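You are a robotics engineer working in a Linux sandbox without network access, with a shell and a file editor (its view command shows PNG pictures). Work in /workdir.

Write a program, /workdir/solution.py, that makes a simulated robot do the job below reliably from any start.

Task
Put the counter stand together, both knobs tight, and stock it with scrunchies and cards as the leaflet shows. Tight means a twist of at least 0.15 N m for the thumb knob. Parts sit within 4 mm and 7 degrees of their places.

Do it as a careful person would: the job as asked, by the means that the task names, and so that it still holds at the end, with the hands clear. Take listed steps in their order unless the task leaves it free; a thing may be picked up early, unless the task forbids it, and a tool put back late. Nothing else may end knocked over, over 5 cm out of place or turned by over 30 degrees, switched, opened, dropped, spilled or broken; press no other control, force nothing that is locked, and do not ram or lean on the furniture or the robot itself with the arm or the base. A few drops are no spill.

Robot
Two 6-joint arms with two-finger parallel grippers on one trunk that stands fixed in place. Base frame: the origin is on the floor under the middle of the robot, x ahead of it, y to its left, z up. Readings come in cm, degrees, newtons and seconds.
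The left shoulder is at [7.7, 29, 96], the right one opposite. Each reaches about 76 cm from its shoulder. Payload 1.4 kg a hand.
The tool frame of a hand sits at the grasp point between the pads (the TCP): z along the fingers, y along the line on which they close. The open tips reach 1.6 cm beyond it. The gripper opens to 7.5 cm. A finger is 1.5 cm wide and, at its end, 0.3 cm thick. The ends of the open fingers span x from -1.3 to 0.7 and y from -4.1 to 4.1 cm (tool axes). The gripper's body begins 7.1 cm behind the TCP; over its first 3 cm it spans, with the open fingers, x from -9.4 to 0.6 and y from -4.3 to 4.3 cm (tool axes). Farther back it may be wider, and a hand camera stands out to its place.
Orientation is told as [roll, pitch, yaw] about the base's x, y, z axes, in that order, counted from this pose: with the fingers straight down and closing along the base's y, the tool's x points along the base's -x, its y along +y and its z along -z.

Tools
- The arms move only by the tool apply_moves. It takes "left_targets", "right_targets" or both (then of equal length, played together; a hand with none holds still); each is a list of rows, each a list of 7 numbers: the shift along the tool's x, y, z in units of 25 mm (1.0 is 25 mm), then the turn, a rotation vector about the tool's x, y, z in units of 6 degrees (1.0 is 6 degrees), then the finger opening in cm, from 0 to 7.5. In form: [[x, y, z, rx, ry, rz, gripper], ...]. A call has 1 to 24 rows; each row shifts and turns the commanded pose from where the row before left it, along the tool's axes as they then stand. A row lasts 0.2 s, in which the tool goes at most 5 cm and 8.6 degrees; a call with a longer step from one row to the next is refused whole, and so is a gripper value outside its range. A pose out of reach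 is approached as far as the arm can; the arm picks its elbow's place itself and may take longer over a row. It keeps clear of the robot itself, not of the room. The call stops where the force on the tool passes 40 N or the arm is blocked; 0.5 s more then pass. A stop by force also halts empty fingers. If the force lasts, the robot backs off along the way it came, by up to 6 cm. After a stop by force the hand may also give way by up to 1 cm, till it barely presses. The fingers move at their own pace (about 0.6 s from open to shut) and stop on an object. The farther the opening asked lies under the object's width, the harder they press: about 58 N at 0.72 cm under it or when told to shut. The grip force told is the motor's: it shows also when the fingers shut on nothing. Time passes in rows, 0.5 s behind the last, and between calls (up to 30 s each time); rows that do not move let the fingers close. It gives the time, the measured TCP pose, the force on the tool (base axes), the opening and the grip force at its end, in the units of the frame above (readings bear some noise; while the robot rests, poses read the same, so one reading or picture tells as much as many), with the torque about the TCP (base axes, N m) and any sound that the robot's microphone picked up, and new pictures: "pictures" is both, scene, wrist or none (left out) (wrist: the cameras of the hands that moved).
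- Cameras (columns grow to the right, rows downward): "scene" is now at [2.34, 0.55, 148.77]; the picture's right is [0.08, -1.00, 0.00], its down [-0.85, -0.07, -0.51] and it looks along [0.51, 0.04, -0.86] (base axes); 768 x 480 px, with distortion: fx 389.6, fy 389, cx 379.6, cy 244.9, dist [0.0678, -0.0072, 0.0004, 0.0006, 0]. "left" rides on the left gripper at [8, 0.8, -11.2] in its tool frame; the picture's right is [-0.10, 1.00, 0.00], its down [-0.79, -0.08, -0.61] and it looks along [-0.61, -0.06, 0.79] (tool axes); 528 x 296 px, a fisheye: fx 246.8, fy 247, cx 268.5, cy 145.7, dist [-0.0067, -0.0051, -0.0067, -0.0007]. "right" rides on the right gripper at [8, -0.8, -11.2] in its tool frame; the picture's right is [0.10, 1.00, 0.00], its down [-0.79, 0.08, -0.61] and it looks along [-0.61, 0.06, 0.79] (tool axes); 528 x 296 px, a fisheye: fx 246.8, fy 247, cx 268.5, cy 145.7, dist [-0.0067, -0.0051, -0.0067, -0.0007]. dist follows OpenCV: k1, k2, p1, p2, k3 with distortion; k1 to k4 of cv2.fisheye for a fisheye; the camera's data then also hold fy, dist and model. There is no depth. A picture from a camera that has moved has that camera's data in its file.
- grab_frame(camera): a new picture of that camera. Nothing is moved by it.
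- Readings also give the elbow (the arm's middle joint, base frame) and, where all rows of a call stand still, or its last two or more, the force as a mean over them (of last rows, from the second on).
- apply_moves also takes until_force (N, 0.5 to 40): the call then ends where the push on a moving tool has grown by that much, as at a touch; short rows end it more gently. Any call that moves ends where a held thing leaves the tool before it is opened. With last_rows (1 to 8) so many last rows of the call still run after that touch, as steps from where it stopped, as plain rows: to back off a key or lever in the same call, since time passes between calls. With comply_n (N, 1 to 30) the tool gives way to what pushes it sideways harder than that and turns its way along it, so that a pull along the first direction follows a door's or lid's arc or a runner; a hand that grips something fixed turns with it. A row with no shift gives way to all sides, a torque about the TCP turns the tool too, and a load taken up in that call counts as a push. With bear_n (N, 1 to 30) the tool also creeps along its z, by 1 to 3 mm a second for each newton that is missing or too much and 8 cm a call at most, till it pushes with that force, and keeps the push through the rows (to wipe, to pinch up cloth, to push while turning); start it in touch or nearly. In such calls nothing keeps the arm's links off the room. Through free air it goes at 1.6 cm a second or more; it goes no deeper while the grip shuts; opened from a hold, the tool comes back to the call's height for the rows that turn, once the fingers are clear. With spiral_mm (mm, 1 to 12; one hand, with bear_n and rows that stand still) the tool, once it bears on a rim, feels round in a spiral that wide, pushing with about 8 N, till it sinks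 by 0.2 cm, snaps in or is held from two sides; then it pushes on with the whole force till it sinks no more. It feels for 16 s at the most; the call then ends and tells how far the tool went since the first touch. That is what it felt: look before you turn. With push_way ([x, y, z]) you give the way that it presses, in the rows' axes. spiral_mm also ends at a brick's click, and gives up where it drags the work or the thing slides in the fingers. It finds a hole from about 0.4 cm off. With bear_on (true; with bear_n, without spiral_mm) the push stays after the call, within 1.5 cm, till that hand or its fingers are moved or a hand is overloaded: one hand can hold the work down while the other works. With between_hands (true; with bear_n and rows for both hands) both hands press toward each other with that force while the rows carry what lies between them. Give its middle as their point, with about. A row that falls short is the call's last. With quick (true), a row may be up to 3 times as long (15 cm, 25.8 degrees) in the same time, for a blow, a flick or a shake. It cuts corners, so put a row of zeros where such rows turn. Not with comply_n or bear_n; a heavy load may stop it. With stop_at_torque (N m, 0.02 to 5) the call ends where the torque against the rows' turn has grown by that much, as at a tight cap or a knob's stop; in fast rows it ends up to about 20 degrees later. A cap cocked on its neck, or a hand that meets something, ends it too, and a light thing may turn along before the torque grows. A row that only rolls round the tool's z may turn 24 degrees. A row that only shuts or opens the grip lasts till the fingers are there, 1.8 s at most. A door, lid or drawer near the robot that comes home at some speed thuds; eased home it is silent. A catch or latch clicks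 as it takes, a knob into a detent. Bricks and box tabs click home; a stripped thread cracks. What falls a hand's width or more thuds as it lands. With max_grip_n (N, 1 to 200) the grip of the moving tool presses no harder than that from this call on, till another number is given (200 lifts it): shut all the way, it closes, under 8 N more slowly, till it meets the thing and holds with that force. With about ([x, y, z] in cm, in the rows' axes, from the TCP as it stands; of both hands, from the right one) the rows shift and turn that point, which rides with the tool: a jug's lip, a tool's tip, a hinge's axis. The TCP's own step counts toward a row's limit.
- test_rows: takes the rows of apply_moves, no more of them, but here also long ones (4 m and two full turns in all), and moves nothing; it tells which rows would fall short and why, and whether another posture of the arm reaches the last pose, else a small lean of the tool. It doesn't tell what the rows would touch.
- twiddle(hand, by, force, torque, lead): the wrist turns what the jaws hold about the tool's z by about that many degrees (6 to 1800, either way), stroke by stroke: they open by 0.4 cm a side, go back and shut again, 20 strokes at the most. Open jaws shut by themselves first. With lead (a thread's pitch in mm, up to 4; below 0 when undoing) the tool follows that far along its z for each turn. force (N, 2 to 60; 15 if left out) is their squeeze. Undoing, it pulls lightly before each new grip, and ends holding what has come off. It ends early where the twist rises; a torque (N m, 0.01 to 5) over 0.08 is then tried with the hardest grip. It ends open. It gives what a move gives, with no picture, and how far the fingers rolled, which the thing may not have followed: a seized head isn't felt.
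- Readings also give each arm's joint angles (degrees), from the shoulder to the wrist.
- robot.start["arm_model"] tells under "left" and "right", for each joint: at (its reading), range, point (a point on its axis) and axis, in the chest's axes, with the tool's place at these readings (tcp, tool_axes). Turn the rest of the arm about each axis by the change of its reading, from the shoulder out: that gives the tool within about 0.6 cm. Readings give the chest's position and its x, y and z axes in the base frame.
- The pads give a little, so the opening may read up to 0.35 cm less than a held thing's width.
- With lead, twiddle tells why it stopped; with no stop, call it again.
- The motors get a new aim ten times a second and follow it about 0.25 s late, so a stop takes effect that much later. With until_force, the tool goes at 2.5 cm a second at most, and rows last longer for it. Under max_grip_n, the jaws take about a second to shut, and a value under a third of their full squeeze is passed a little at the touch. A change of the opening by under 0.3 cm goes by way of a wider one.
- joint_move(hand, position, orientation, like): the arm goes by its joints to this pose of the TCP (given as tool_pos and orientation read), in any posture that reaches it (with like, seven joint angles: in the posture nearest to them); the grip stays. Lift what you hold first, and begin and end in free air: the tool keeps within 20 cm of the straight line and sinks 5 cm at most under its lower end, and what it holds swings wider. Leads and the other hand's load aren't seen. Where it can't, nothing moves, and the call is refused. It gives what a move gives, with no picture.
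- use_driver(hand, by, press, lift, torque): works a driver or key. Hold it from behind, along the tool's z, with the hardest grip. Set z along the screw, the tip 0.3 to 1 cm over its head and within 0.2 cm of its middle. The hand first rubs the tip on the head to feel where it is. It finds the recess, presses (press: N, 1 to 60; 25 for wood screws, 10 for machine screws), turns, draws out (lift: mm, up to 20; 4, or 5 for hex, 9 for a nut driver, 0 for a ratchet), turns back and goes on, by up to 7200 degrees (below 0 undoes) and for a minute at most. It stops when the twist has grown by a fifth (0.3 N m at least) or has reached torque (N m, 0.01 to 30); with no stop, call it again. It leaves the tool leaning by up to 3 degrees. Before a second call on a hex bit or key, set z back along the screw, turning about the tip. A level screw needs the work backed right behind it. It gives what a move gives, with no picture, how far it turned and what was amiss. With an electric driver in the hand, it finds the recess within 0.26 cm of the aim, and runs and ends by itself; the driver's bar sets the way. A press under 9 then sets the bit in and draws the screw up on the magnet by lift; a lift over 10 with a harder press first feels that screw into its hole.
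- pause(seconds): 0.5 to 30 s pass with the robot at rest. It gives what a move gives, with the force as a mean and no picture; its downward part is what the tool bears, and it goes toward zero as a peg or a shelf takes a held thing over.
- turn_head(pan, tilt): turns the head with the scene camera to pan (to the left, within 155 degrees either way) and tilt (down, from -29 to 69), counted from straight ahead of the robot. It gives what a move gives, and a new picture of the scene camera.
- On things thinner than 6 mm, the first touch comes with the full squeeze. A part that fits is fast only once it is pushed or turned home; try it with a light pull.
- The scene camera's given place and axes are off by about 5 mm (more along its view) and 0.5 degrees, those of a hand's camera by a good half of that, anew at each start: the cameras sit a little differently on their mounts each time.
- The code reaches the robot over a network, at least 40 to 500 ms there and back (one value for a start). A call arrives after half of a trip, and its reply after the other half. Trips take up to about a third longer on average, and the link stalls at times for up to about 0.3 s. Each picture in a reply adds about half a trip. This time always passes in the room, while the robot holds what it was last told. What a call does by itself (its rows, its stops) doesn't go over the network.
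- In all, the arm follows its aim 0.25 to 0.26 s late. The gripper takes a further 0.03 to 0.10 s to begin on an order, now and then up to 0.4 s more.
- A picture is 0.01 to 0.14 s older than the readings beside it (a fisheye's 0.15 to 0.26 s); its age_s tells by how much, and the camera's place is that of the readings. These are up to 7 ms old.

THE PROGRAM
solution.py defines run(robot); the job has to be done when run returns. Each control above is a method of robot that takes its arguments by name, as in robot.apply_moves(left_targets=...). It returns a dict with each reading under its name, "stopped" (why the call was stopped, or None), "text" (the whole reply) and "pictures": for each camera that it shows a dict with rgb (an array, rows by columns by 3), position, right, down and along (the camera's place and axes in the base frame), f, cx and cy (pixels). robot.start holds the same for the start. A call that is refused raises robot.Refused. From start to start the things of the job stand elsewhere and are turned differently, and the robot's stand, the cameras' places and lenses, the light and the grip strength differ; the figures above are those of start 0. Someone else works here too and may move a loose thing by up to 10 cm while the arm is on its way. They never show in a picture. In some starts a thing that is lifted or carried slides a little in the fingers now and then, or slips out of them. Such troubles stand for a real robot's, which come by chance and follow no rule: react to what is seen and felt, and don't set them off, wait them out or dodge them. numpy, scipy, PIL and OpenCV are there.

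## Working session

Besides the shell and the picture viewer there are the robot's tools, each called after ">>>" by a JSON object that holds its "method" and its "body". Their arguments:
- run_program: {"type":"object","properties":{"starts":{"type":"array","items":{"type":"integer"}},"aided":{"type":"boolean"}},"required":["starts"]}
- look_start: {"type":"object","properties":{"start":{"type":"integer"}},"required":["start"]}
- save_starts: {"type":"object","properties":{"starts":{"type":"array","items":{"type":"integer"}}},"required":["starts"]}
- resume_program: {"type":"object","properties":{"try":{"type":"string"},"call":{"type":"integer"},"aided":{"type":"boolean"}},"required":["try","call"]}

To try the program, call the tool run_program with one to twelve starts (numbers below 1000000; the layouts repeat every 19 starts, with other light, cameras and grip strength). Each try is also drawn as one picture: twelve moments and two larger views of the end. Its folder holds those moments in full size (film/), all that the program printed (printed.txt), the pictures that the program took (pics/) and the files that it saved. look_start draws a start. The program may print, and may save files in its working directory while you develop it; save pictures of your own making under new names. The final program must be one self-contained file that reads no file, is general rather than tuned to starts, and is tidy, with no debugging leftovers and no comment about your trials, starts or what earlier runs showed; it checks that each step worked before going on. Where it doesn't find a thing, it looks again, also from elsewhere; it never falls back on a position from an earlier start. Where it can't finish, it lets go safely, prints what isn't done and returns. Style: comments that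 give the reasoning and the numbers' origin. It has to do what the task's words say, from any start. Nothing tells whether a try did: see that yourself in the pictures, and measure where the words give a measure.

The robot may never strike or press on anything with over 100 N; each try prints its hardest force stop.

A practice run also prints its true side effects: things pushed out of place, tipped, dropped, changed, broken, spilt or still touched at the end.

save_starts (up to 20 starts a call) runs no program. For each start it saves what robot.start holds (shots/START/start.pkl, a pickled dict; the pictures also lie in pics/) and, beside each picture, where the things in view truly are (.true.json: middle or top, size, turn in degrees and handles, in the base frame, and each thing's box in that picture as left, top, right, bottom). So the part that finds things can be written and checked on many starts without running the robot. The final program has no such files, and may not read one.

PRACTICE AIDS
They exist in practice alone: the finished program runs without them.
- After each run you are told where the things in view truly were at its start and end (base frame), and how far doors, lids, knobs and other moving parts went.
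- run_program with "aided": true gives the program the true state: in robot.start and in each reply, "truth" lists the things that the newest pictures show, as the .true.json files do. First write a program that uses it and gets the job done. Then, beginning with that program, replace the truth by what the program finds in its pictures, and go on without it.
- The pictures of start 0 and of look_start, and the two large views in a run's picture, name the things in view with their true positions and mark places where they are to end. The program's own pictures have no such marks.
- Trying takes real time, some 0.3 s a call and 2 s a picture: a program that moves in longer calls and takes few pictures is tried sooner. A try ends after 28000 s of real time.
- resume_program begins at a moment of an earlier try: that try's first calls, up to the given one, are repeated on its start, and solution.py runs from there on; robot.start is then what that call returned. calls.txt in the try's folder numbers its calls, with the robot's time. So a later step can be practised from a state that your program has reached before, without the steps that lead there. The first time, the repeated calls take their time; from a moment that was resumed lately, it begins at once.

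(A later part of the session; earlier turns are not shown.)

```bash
            rows = int(12 * max(norm(steps[:, :3]).max() / 4, norm(steps[:, 3:]).max() / (7.6 * DEG))) + 1
            postures += list(np.linspace(postures[-1], corner, rows + 1)[1:])
        # A half-length last row keeps the arm from overshooting.
        reply = self.follow(postures[1:-1] + [0.25 * postures[-2] + 0.75 * goal, goal])
        if reply["stopped"] or norm(self.at[:3, 3] - target[:3, 3]) > 2.5:
            raise Trouble(f"the {self.side} arm stopped on its way: {reply['stopped']}")


EOF
cat > p60_rig.py <<'EOF'
# ---------------------------------------------------------------- looking round

class Rig:
    """The robot, the things, and what is known of them."""

    def __init__(self, robot):
        self.robot, self.belief, self.arms = robot, Filter(), []
        self.left, self.right = self.arms = [Arm(self, side) for side in ("left", "right")]
        self.head = Node(self.belief, None, np.eye(4), spread(0, 0))
        kit = [("plinth", "wood"), ("rack", "wood"), ("header", "pink")] + [("card", colour) for colour in HOOKS]
        kit += [("rail", "white")] + [("upright", "white")] * 2
        kit += [("scrunchie", colour) for stack in STACKS.values() for colour in stack]
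        kit += [("knob", "pink")] * 2 + [("post", "wood")] * 2
        self.things = [Thing(self.belief, *entry) for entry in kit]
        self.plinth, self.rack = self.things[:2]
        self.table, self.leaflet = None, Shape()

    def call(self, name, **arguments):
        reply = getattr(self.robot, name)(**arguments)
        for arm in self.arms:
            arm.note(reply)
        return reply

    def picture(self, camera):
        return View(self.call("grab_frame", camera=camera)["pictures"][camera])

    def all(self, kind, state=None):
        return [thing for thing in self.things if thing.kind == kind and state in (None, thing.state)]

    def other(self, arm):
        return self.right if arm is self.left else self.left

    def solids(self, but=()):
        """Everything in the room except the arms."""
        return sum((thing.shape.bulk(thing.at) for thing in self.things if thing.state != "lost" and thing not in but),
                   DECK + self.leaflet)

    def obstacles(self, arm, but=()):
        return self.solids([arm.load, *but]) + self.other(arm).body()

    def cover(self, thing):
        return self.solids([thing]) + self.left.body() + self.right.body()

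    def view(self, arm=None):
        """A new picture from a hand's camera, or from the head's."""
        view = self.picture(arm.side if arm else "scene")
        view.camera = arm.camera if arm else self.head
        view.at = view.camera.at
        return view

    def observe(self, view, thing):
        return self.belief.observe(view, thing, thing.shape, self.cover(thing), thing.rough)

    def register(self, view, but=()):
        """Pins the camera down on the large things in the picture."""
        for thing in self.things:
            if thing.kind in ("plinth", "rack", "rail", "upright") and thing.state in ("loose", "home") and thing not in but:
                self.observe(view, thing)

    def turn_head(self, pan, tilt):
        view = View(self.call("turn_head", pan=pan, tilt=tilt)["pictures"]["scene"])
        self.head.attach(None, view.at, spread((0.5, 0.5, 0.7), 0.5))
        view.camera = self.head
        return view

    def park(self, arm):
        """Out to the side, where the arm hides nothing on the table."""
        target = shift(8, 62 * arm.sign, 100) @ tool_axes(45 * arm.sign, 20)
        if norm(arm.at[:3, 3] - target[:3, 3]) > 3:
            arm.travel(target)

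    def locate(self, view, thing):
        """Searches a whole picture for a lost thing."""
        cover = self.cover(thing)
        if thing.kind in ("card", "header") and self.rack.state != "lost":
            for slot in CARD_SLOTS if thing.kind == "card" else [HEADER_SLOT]:
                top = [(0, y, 2 * thing.middle[2] - down) for y in (-1.6, -1, 1, 1.6) for down in (0.5, 1.5, 2.5)]
                if sample(view.colour(thing.colour), view.project(put(self.rack.at @ slot, top))[None]).mean() > 0.45:
                    thing.attach(self.rack, slot, spread((0.1, 0.1, 0.03), (0.3, 2, 0.5)))
                    thing.state = "loose"
                    self.observe(view, thing)
                    return
        fit = Plan(view, cover).find(thing)
        if fit:
            thing.attach(None, fit.at, thing.sliding(fit.at, 1.0, 2))
            if self.observe(view, thing).good:
                thing.state = "loose"

    def survey(self, view):
        """Checks in a picture from the head that each loose thing is still there; seeks the others."""
        if self.table is None:
            self.table = find_table(view)
            self.leaflet = find_leaflet(view, self.table)
        for thing in self.things:
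            if thing.state == "loose":
                fit = self.observe(view, thing)
                if fit.due > 5 and not fit.good:
                    thing.state = "lost"
        for thing in self.things:
            if thing.state == "lost":
                self.locate(view, thing)

    def calibrate(self, arm):
        """Looks at the fingers and the plinth from postures that differ in every joint."""
        for yaw, tilt, roll, aside, opening in ((0, 15, 0, 8, 7.5), (-20, 40, -45, 6, 4), (-80, 10, 0, 2, 7.5),
                                                (-50, 35, 40, 6, 7.5)):
            for nearer in range(0, 30, 4):
                target = (pose(self.plinth.centre + (-8 - nearer, aside * arm.sign, 0))
                          @ tool_axes(yaw * arm.sign, tilt, roll * arm.sign) @ shift(9, 0, -18))
                joints = arm.joints_for(target[None])
                if arm.leeway(joints)[0] > 5 and arm.clearance(joints, self.obstacles(arm), WIDE)[0] > 3:
                    arm.opening = opening
                    arm.travel(target)
                    view = self.view(arm)
                    self.belief.observe(view, arm.tool, arm.fingers(), Shape())
                    self.register(view)
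                    break


EOF
cat > /tmp/a.py <<'EOF'
exec(open('/workdir/dev/lab.py').read())
class Fake:
    Refused=Exception
    def __init__(s,start,pics): s.start=start; s.p=pics
    def grab_frame(s,camera): return {'pictures':s.p}
    def turn_head(s,**k): return {'pictures':s.p}
ims=[]
for run in ('003_start5','003_start8','003_start13','004_start2','004_start4','004_start18'):
    L=pickle.load(open(f'/workdir/runs/{run}/log.pkl','rb')); t0=time.time()
    r=Rig(Fake(L[3][2],{**L[0][2]['pictures'],**L[3][2]['pictures']}))
    v=r.turn_head(0,0); r.survey(v)
    print(run,round(time.time()-t0,1),r.table.ravel(),[str(t) for t in r.things if t.state=='lost'])
    rk=r.rack.at
    print('  ',' '.join(f"{t.kind[:3]}{min((np.array(u['centre'])-t.centre for u in L[0][2]['truth']),key=norm).round(1)[:2]}" for t in r.things if t.state!='lost' and t.kind!='knob'))
    ims.append(draw(v,[(t.shape,t.at,(255,0,0)) for t in r.things if t.state!='lost']+[(solid('any',r.leaflet.corners()),np.eye(4),(0,0,255))],1.5,crop=((384,215),520,280)))
sheet(ims,2,'/tmp/s.png')
EOF
sed -i 's/Outline(view,shape,at,None)/Outline(view,shape,at,Shape())/' lab.py; python3 /tmp/a.py
```

```text
003_start5 4.1 [ 20.86 -61.51  91.24  71.14] ['white rail']
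   pli[-0.9  0.3] rac[-2.5 -3.4] hea[-1.3  0.8] car[-1.4  0.7] car[-1.3  0.7] car[-1.3  0.7] car[-1.3  0.7] upr[-0.9 -0.9] upr[-0.9 -1. ] scr[-0.9 -0. ] scr[-0.7  0.3] scr[-9.5  0.5] scr[-0.5  0.2] scr[-0.6  0.2] scr[-0.7  0.2] pos[-0.5  0.3] pos[-0.5  0.3]
003_start8 4.1 [ 19.22 -64.67  88.18  66.21] ['wood post']
   pli[ 1.1 -0.8] rac[0.8 3.9] hea[ 0.3 -0.4] car[ 0.4 -0.3] car[ 0.4 -0.2] car[ 0.4 -0.2] car[ 0.4 -0.3] rai[-1.8 -0.5] upr[ 1.  -1.8] upr[ 1.2 -1.8] scr[ 1.4 -1. ] scr[ 1.2 -0.7] scr[-9.2 -5.1] scr[ 1.4 -0.8] scr[ 1.4 -1. ] scr[ 1.3 -0.9] pos[ 1.2 -0.7]
003_start13 5.8 [ 24.33 -60.19  93.63  70.75] ['wood rack', 'pink header', 'red card', 'orange card', 'green card', 'blue card']
   pli[0.6 0.1] rai[-1.9 -0.9] upr[ 0.4 -1.3] upr[ 0.6 -1.4] scr[ 0.1 -0.2] scr[ 0.1 -0.2] scr[-10.6   3.3] scr[-0.1 -0.4] scr[-0.1 -0.2] scr[ 0.1 -0. ] pos[ 0.4 -0.1] pos[2.  3.6]
004_start2 4.8 [ 30.71 -60.74  99.84  69.96] ['red card', 'green card', 'blue card', 'wood post']
   pli[-0.8  0.2] rac[-2.1 -3.4] hea[-1.7  0.8] car[-1.9  0.8] rai[-3.4  0.3] upr[-1.1 -0.9] upr[-0.4 -0.8] scr[-0.8  0.2] scr[-0.7  0.3] scr[10.6  0. ] scr[-0.7  0.1] scr[-0.9  0.1] scr[-0.9  0.1] pos[-3.8 -1. ]
004_start4 5.2 [ 19.38 -61.31  88.46  69.87] ['red card', 'green card', 'blue card']
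   pli[0.7 0. ] rac[-1.4  3.8] hea[0.3 0.1] car[ 0.3 -0.1] rai[-1.5  1.4] upr[ 0.1 -1.4] upr[ 0.3 -1.4] scr[0.2 0.1] scr[ 0.3 -0.1] scr[ 0.3 -0.2] scr[ 0.2 -0.4] scr[ 0.4 -0. ] scr[-12.4  -0.3] pos[ 0.5 -0.2] pos[ 0.6 -0.1]
004_start18 5.4 [ 25.15 -64.32  94.07  66.04] ['pink header', 'red card', 'orange card', 'green card', 'blue card']
   pli[-0.5 -0.9] rac[-2.4  3.2] rai[-3.2 -0.8] upr[-0.9 -2. ] upr[-0.9 -1.9] scr[-0.3 -1.1] scr[-0.6 -1.3] scr[-14.   -0.8] scr[-0.4 -0.9] scr[ 0.4 -0.7] scr[-0.6 -1.2] pos[-0.5 -0.8] pos[-0.9 -1. ]
```

View /tmp/s.png

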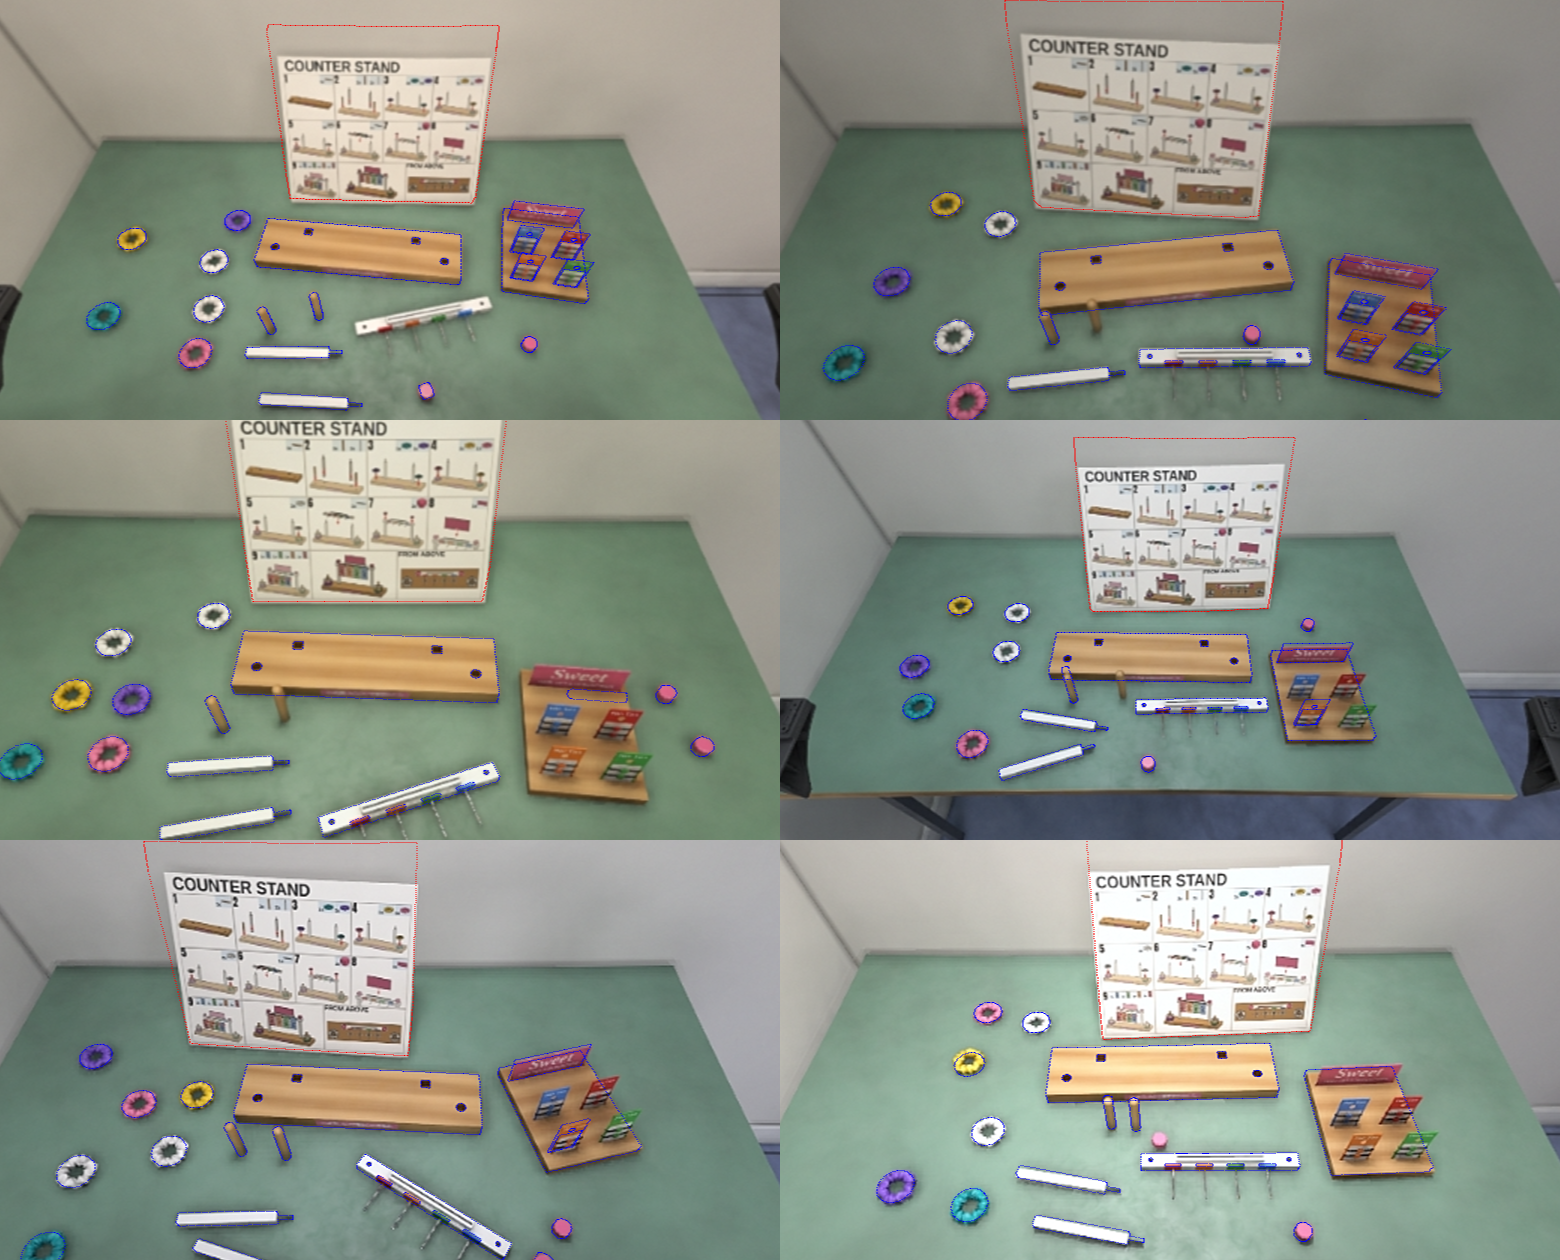

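```bash
cd /workdir/dev && ls -la && cat p10_geom.py p20_vision.py
```

```text
total 68716
drwxr-xr-x 2 agent agent     4096 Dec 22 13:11 .
drwxr-xr-x 8 agent agent     4096 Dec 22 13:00 ..
-rw-r--r-- 1 agent agent     4091 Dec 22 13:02 ba.py
-rw-r--r-- 1 agent agent 34637567 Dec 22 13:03 ba1.0.pkl
-rw-r--r-- 1 agent agent 34637567 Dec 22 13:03 ba2.2.pkl
-rw-r--r-- 1 agent agent   986395 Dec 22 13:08 ba4.pkl
-rw-r--r-- 1 agent agent     1737 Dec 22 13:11 lab.py
-rw-r--r-- 1 agent agent     1375 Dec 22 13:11 old_parts.py
-rw-r--r-- 1 agent agent     1956 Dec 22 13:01 p10_geom.py
-rw-r--r-- 1 agent agent    16750 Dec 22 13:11 p20_vision.py
-rw-r--r-- 1 agent agent     3432 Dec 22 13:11 p30_parts.py
-rw-r--r-- 1 agent agent    10790 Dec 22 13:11 p40_world.py
-rw-r--r-- 1 agent agent    16806 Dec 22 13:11 p50_arm.py
-rw-r--r-- 1 agent agent     5581 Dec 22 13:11 p60_rig.py
-rw-r--r-- 1 agent agent     3182 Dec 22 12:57 probe_base.py
-rw-r--r-- 1 agent agent      960 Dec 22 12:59 sheet.py
import itertools

import cv2
import numpy as np
from scipy.spatial import ConvexHull
from scipy.spatial.transform import Rotation

# ---------------------------------------------------------------- poses
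# A pose is a 4 x 4 matrix, lengths are in cm. A "twist" is a small change of a
# pose in its own axes: three shifts, then a rotation vector in radians.

DEG = np.pi / 180
EX, EY, EZ = np.eye(3)


def pose(position=(0, 0, 0), axes=np.eye(3)):
    out = np.eye(4)
    out[:3, :3], out[:3, 3] = axes, position
    return out


def shift(x=0.0, y=0.0, z=0.0):
    return pose((x, y, z))


def rot(vector):
    return cv2.Rodrigues(np.array(vector, float))[0]


def turn(axis, degrees):
    return pose(axes=rot(np.asarray(axis) * degrees * DEG))


def inv(at):
    return pose(-at[:3, :3].T @ at[:3, 3], at[:3, :3].T)


def moved(at, twist):
    return at @ pose(twist[:3], rot(twist[3:]))


def twist_to(start, end):
    step = inv(start) @ end
    return np.r_[step[:3, 3], Rotation.from_matrix(step[:3, :3]).as_rotvec()]


def twist_map(at):
    """Matrix that turns a twist of a frame into the twist of the pose `at` riding on it."""
    back = at[:3, :3].T
    return np.block([[back, back @ np.cross(at[:3, 3], np.eye(3))], [np.zeros((3, 3)), back]])


def put(at, points):
    return np.asarray(points, float) @ at[:3, :3].T + at[:3, 3]


def norm(vectors):
    return np.linalg.norm(vectors, axis=-1)


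def unit(vectors):
    return np.asarray(vectors) / np.maximum(norm(vectors), 1e-9)[..., None]


def heading(vector):
    return np.arctan2(vector[1], vector[0]) / DEG


def wrap(degrees, period=360):
    return (degrees + period / 2) % period - period / 2


def angle(a, b):
    return np.arccos(np.clip(unit(a) @ unit(b), -1, 1)) / DEG


def spread(cm, degrees):
    """Covariance of a twist from its standard deviations (one or three of each)."""
    return np.diag(np.r_[np.ones(3) * cm + 1e-3, (np.ones(3) * degrees + 1e-2) * DEG] ** 2)


# ---------------------------------------------------------------- pictures
# A colour is the pair log(R/G), log(B/G) less that of the table top in the same
# picture, which takes out shade and colour cast. Each class is a line between two
# such pairs (its paler and its deeper look) and a tolerance round that line.
COLOURS = {
    "table": ((0.03, 0.02), (-0.07, -0.04), 0.07),
    "white": ((0.20, 0.13), (0.22, 0.11), 0.085),
    "wood": ((0.40, -0.22), (0.60, -0.62), 0.13),
    "pink": ((0.68, 0.33), (1.25, 0.62), 0.19),
    "purple": ((0.52, 0.80), (0.80, 1.30), 0.24),
    "teal": ((-0.45, 0.10), (-2.50, 0.18), 0.19),
    "yellow": ((0.36, -0.90), (0.50, -2.60), 0.19),
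    "red": ((1.15, 0.12), (2.50, 0.20), 0.24),
    "orange": ((0.76, -0.45), (1.05, -1.15), 0.19),
    "green": ((-0.32, -0.38), (-1.20, -1.20), 0.24),
    "blue": ((-0.20, 0.50), (-0.80, 0.90), 0.24),
}


def sample(image, pixels):
    """Bilinear look-up; pixels has the shape (rows, columns, 2)."""
    return cv2.remap(image, pixels.astype(np.float32), None, cv2.INTER_LINEAR,
                     borderMode=cv2.BORDER_REPLICATE)


def disc(radius):
    return cv2.getStructuringElement(cv2.MORPH_ELLIPSE, (2 * radius + 1,) * 2)


class View:
    """A picture, its lens, and the pose `at` of its camera (axes: right, down, along)."""

    def __init__(self, picture):
        self.rgb = picture["rgb"].astype(np.float32)
        axes = np.c_[picture["right"], picture["down"], picture["along"]]
        self.at = pose(picture["position"], Rotation.from_matrix(axes).as_matrix())
        self.told = self.at
        self.focal = np.array([picture["f"], picture["fy"]])
        self.centre = np.array([picture["cx"], picture["cy"]])
        self.dist = np.array(picture["dist"], float)
        self.fisheye = picture["model"] == "fisheye"
        self.hidden = np.ones(self.rgb.shape[:2], np.uint8)
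        self.hidden[3:-3, 3:-3] = 0
        if self.fisheye:  # its picture is a circle as wide as the frame
            rows, columns = np.indices(self.hidden.shape)
            self.hidden[np.hypot(columns - self.centre[0], rows - self.centre[1]) > 255] = 1
        self.soft = cv2.GaussianBlur(self.rgb, (0, 0), 0.7)
        logs = np.log(self.soft + 3)
        self.light = np.log(self.soft.mean(2) + 3)
        chroma = logs[..., ::2] - logs[..., 1:2]
        table = np.array([-0.18, -0.15], np.float32)
        for reach in (0.14, 0.07):
            near = (norm(chroma - table) < reach) & (self.soft[..., 1] > 50)
            if near.sum() > 500:
                table = np.median(chroma[near], 0)
        self.chroma = chroma - table
        self.table_light = np.percentile(self.light[near], 75) if near.any() else np.log(130)
        self.cache = {}

    def colour(self, name):
        """How well each pixel fits a class, from 0 to 1."""
        if name not in self.cache:
            if name == "any":
                out = np.ones_like(self.light)
            elif name == "black":  # the fingers
                out = (self.table_light - 0.45 - self.light) / 0.3
            elif name == "dark":  # darker than all round it, as a hole is
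                around = cv2.morphologyEx(self.light, cv2.MORPH_CLOSE, np.ones((31, 31)))
                out = (around - self.light) / 0.5 - 0.3
            else:
                pale, deep, tolerance = (np.float32(v) for v in COLOURS[name])
                line = deep - pale
                part = np.clip((self.chroma - pale) @ line / (line @ line), 0, 1)
                out = 2 - 1.5 * norm(self.chroma - pale - part[..., None] * line) / tolerance
                # The grippers are as colourless as the white parts, but far darker.
                dimmest = -0.75 if name == "white" else -2.0
                out = np.minimum(out, (self.light - self.table_light - dimmest) / 0.25)
            self.cache[name] = np.clip(out, 0, 1).astype(np.float32)
        return self.cache[name]

    def slope(self, name, blur):
        """Gradient of a blurred class, scaled so that a clean border gives 1."""
        if (name, blur) not in self.cache:
            down, right = np.gradient(cv2.GaussianBlur(self.colour(name), (0, 0), blur))
            self.cache[name, blur] = np.dstack([right, down]) * np.float32(2.5 * blur)
        return self.cache[name, blur]

    def lens(self, points):
        """Pixels of points given in the camera's axes."""
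        k = self.dist
        if self.fisheye:
            off = np.arctan2(norm(points[..., :2]), points[..., 2])[..., None]
            flat = unit(points[..., :2]) * off * np.polyval([*k[::-1], 1], np.minimum(off, 1.3) ** 2)
        else:
            flat = np.clip(points[..., :2] / np.maximum(points[..., 2:], 1e-3), -2, 2)
            square = (flat ** 2).sum(-1, keepdims=True)
            skew = k[[3, 2]]
            flat = flat * (np.polyval([k[4], k[1], k[0], 1], square) + 2 * (flat @ skew)[..., None]) + square * skew
        return flat * self.focal + self.centre

    def project(self, points):
        return self.lens(put(inv(self.at), points))

    def rays(self, pixels):
        flat = goal = (np.asarray(pixels, float) - self.centre) / self.focal
        for _ in range(8):  # the distortion is mild, so plain iteration undoes it
            off = norm(flat)[..., None]
            ray = np.concatenate([unit(flat) * np.sin(off), np.cos(off)] if self.fisheye
                                 else [flat, np.ones_like(off)], -1)
            flat = flat + goal - (self.lens(ray) - self.centre) / self.focal
        return unit(ray) @ self.at[:3, :3].T

    def on_level(self, pixels, height):
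        rays = self.rays(pixels)
        return self.at[:3, 3] + rays * (height - self.at[2, 3]) / np.minimum(rays[..., 2:], -1e-3)

    def shows(self, pixels):
        columns, rows = np.clip(np.rint(pixels), 0, np.array(self.hidden.shape[::-1]) - 1).astype(int).T
        return self.hidden[rows, columns] == 0


# ---------------------------------------------------------------- shapes

class Shape:
    """Convex solids and flat marks, kept as short pieces of edge.

    A piece is a row of five vectors: its middle, its extent, the normals of the two
    faces that meet there, and a direction that points out of the coloured area.
    """

    def __init__(self, pieces=np.zeros((0, 5, 3)), colours=(), solids=()):
        self.pieces, self.colours, self.solids = np.array(pieces), np.array(colours, "U8"), list(solids)

    def __add__(self, other):
        return Shape(np.r_[self.pieces, other.pieces], np.r_[self.colours, other.colours],
                     self.solids + other.solids)

    def placed(self, at):
        pieces = self.pieces @ at[:3, :3].T
        pieces[:, 0] += at[:3, 3]
        back = inv(at)
        return Shape(pieces, self.colours, [(planes @ back, put(at, corners)) for planes, corners in self.solids])

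    def bulk(self, at=np.eye(4)):
        """The solids alone, placed."""
        return Shape(solids=self.solids).placed(at)

    def corners(self):
        return np.concatenate([corners for _, corners in self.solids])

    def near(self, points, margin):
        """The solids that come within a margin of the points' bounding box."""
        low, high = points.min(0) - margin, points.max(0) + margin
        return Shape(solids=[(planes, corners) for planes, corners in self.solids
                             if (corners.max(0) > low).all() and (corners.min(0) < high).all()])

    def entry(self, eye, points):
        """Where rays from eye through points first enter a solid; 1 is at the point."""
        first = np.full(len(points), np.inf)
        for planes, _ in self.solids:
            rate = planes[:, :3] @ (points - eye).T + 1e-12
            cut = -(planes[:, :3] @ eye + planes[:, 3])[:, None] / rate
            enter = np.where(rate < 0, cut, 0).max(0)
            hit = (enter > 0) & (enter < np.where(rate > 0, cut, np.inf).min(0))
            first[hit] = np.minimum(first, enter)[hit]
        return first

    def gap(self, points):
        """A lower bound of each point's distance from the solids."""
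        gaps = [(planes[:, :3] @ points.T + planes[:, 3:]).max(0) for planes, _ in self.solids]
        return np.min(gaps + [np.full(len(points), np.inf)], 0)


def cut_up(start, end, *vectors):
    count = int(np.ceil(norm(end - start) / 0.35))
    return [[start + (end - start) * (i + 0.5) / count, (end - start) / count, *vectors] for i in range(count)]


def solid(colour, corners):
    """The convex hull of the corners; with no colour it only hides and blocks."""
    hull = ConvexHull(corners)
    pieces = []
    for face, neighbours in enumerate(hull.neighbors if colour else ()):
        for corner, other in enumerate(neighbours):
            a, b = hull.equations[[face, other], :3]
            if face < other and a @ b < 0.9999:
                pieces += cut_up(*hull.points[np.delete(hull.simplices[face], corner)], a, b, unit(a + b))
    return Shape(np.reshape(pieces, (-1, 5, 3)), [colour] * len(pieces),
                 [(np.unique(hull.equations.round(6), axis=0), hull.points[hull.vertices])])


def box(colour, xs, ys, zs):
    return solid(colour, list(itertools.product(xs, ys, zs)))


def ring(radius, height=0.0, count=20):
    angles = (np.arange(count) + 0.5) * 2 * np.pi / count
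    return np.c_[radius * np.cos(angles), radius * np.sin(angles), np.full(count, height)]


def turned(colour, *profile):
    """A round solid from (radius, height) pairs."""
    return solid(colour, np.concatenate([ring(*pair) for pair in profile]))


def mark(colour, corners, normal=EZ):
    """A hole or a label on a face; the corners go anticlockwise round the normal."""
    corners = np.array(corners, float)
    pieces = []
    for start, end in zip(corners, np.roll(corners, -1, 0)):
        pieces += cut_up(start, end, normal, normal, unit(np.cross(end - start, normal)))
    return Shape(pieces, [colour] * len(pieces))


# ---------------------------------------------------------------- fitting shapes to pictures

class Outline:
    """The pieces of a shape's edge that a view should show, and how they move with a twist."""

    def __init__(self, view, shape, at, cover):
        self.view = view
        to_camera = inv(view.at) @ at
        eye = inv(to_camera)[:3, 3]
        middle, extent, face_a, face_b, out = shape.pieces.transpose(1, 0, 2)
        sight = unit(eye - middle)
        a, b = (sight * face_a).sum(1), (sight * face_b).sum(1)
        flat = (face_a == face_b).all(1)
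        keep = np.flatnonzero(np.where(flat, a > 0.2, a * b < 0) & view.shows(view.lens(put(to_camera, middle))))
        middle, extent, flat = middle[keep], extent[keep], flat[keep]
        side = unit(np.cross(extent, sight[keep]))
        side *= np.sign((side * out[keep]).sum(1))[:, None]
        # An outer edge counts only where the shape itself is not behind it.
        clear = shape.entry(eye, middle + 0.06 * side) > np.where(flat, 0.98, 1e9)
        for margin in (-0.013, 0.013):  # three pixels either way
            beside = middle + margin * side * norm(eye - middle)[:, None]
            clear &= cover.entry(view.at[:3, 3], put(at, beside)) > 0.97
        pixels = view.lens(put(to_camera, middle))
        along = (view.lens(put(to_camera, middle + 0.01 * extent)) - pixels) * 100
        normals = unit(along)[:, ::-1] * [1, -1]
        normals *= np.sign(((view.lens(put(to_camera, middle + 0.01 * side)) - pixels) * normals).sum(1))[:, None]
        self.pixels, self.normals, self.points = pixels[clear], normals[clear], middle[clear]
        self.colours = shape.colours[keep][clear]
        self.weights = np.minimum(norm(along[clear]) / 3, 1)  # pieces under 3 px share their evidence
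        self.flow = np.stack([view.lens(put(moved(to_camera, step), self.points)) - self.pixels
                              for step in np.eye(6) * 1e-4], -1) * 1e4

    def scores(self, twists, blur):
        """How much border of the right colour lies under the outline, for each twist."""
        total = np.zeros(len(twists))
        thin = 1 + len(self.pixels) // 250
        for name in set(self.colours):
            pick = np.flatnonzero(self.colours == name)[::thin]
            pixels = self.pixels[pick, :, None] + self.flow[pick] @ twists.T + 0.5
            slope = self.view.slope(name, blur)
            slope = slope[np.clip(pixels[:, 1], 0, len(slope) - 1).astype(int),
                          np.clip(pixels[:, 0], 0, slope.shape[1] - 1).astype(int)]
            total += thin * self.weights[pick] @ np.maximum(-np.einsum("ntk,nk->nt", slope, self.normals[pick]), 0)
        return total

    def edges(self, reach):
        """Offset in pixels to the likeliest edge across each piece, and the trust in it."""
        steps = np.arange(-reach - 3, reach + 3.1, 0.5)
        line = self.pixels[:, None] + steps[:, None] * self.normals[:, None]
        rgb = sample(self.view.soft, line)
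        fits = np.zeros(line.shape[:2])
        for name in set(self.colours):
            fits[self.colours == name] = sample(self.view.colour(name), line[self.colours == name])
        change = norm(rgb[:, 7:-5] - rgb[:, 5:-7])
        contrast = norm(rgb[:, 9:-3] - rgb[:, 3:-9]) / (norm(rgb[:, 6:-6]) + 30)
        inside, outside = np.maximum(fits[:, :-12], fits[:, 3:-9]), fits[:, 12:]
        trust = np.clip(contrast / 0.15 - 0.2, 0, 1) * inside * (1 - 0.6 * outside)
        before, here, after = change[:, :-2], change[:, 1:-1], change[:, 2:]
        trust = trust[:, 1:-1] * (here >= before) * (here > after)
        best = (trust * (contrast[:, 1:-1] + 0.1) * np.exp(-(steps[7:-7] / reach) ** 2)).argmax(1)
        before, here, after, trust = (v[np.arange(len(best)), best] for v in (before, here, after, trust))
        peak = np.clip((after - before) / (4 * here - 2 * before - 2 * after + 1e-9), -1, 1)
        return steps[7 + best] + 0.5 * peak, trust


class Fit:
    """The pose `at` of a shape that best explains a view, given a guess and its covariance.

    A random search on blurred colour maps gets within a pixel or two; least squares on
    the sharp edges does the rest. `due` is the length of outline that should show, in
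    pieces, and `match` the share of it that was found. `rough` is how far, in cm, a true
    outline may stray from the shape's.
    """

    def __init__(self, view, shape, guess, doubt, cover, rough=0.0):
        self.view, self.shape, self.guess, self.stiffness = view, shape, guess, np.linalg.inv(doubt)
        self.cover = cover.near(np.vstack([put(guess, shape.corners()), view.at[:3, 3]]), 2)
        self.at, self.doubt, self.match, self.due = guess, doubt, 0.0, 0.0
        rough *= view.focal[0] / norm(guess[:3, 3] - view.at[:3, 3])
        self.search(doubt)
        for reach, slack in ((4, 1.5), (3, 0.8), (2.5, 0.5)):
            self.refine(reach + round(rough), slack + rough, 1 + rough)

    def search(self, doubt):
        random = np.random.default_rng(0)
        for _ in range(7):
            outline = Outline(self.view, self.shape, self.at, self.cover)
            if not len(outline.pixels):
                return
            wander = np.sqrt(((outline.flow @ doubt) * outline.flow).sum() / len(outline.pixels))
            if wander < 1.5:
                return
            twists = random.standard_normal((600, 6)) @ np.linalg.cholesky(doubt).T * 1.2
            twists[0] = 0
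            score = outline.scores(twists, 1.5 if wander < 7 else 3 if wander < 16 else 6)
            away = twists + twist_to(self.guess, self.at)
            score = score / max(score.max(), 1) - 0.004 * ((away @ self.stiffness) * away).sum(1)
            best = twists[np.argsort(-score)[:25]]
            self.at = moved(self.at, best[0])
            doubt = 0.6 * np.cov(best.T) + 0.03 * doubt

    def refine(self, reach, slack, error):
        """One round of matching edges. Neighbours err together, hence a whole pixel of error."""
        outline = Outline(self.view, self.shape, self.at, self.cover)
        if not len(outline.pixels):
            self.match = self.due = 0.0
            return
        offset, trust = outline.edges(reach)
        rate = np.einsum("nk,nki->ni", outline.normals, outline.flow)
        away, step = twist_to(self.guess, self.at), np.zeros(6)
        for _ in range(6):
            weight = outline.weights * trust / (1 + ((offset - rate @ step) / slack) ** 2) / error ** 2
            self.doubt = np.linalg.inv((rate.T * weight) @ rate + self.stiffness)
            step = self.doubt @ (rate.T @ (weight * offset) - self.stiffness @ away)
        self.at = moved(self.at, step)
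        self.due = outline.weights.sum()
        self.match = outline.weights @ ((abs(offset - rate @ step) < 1.3 * error) & (trust > 0.15)) / self.due
```

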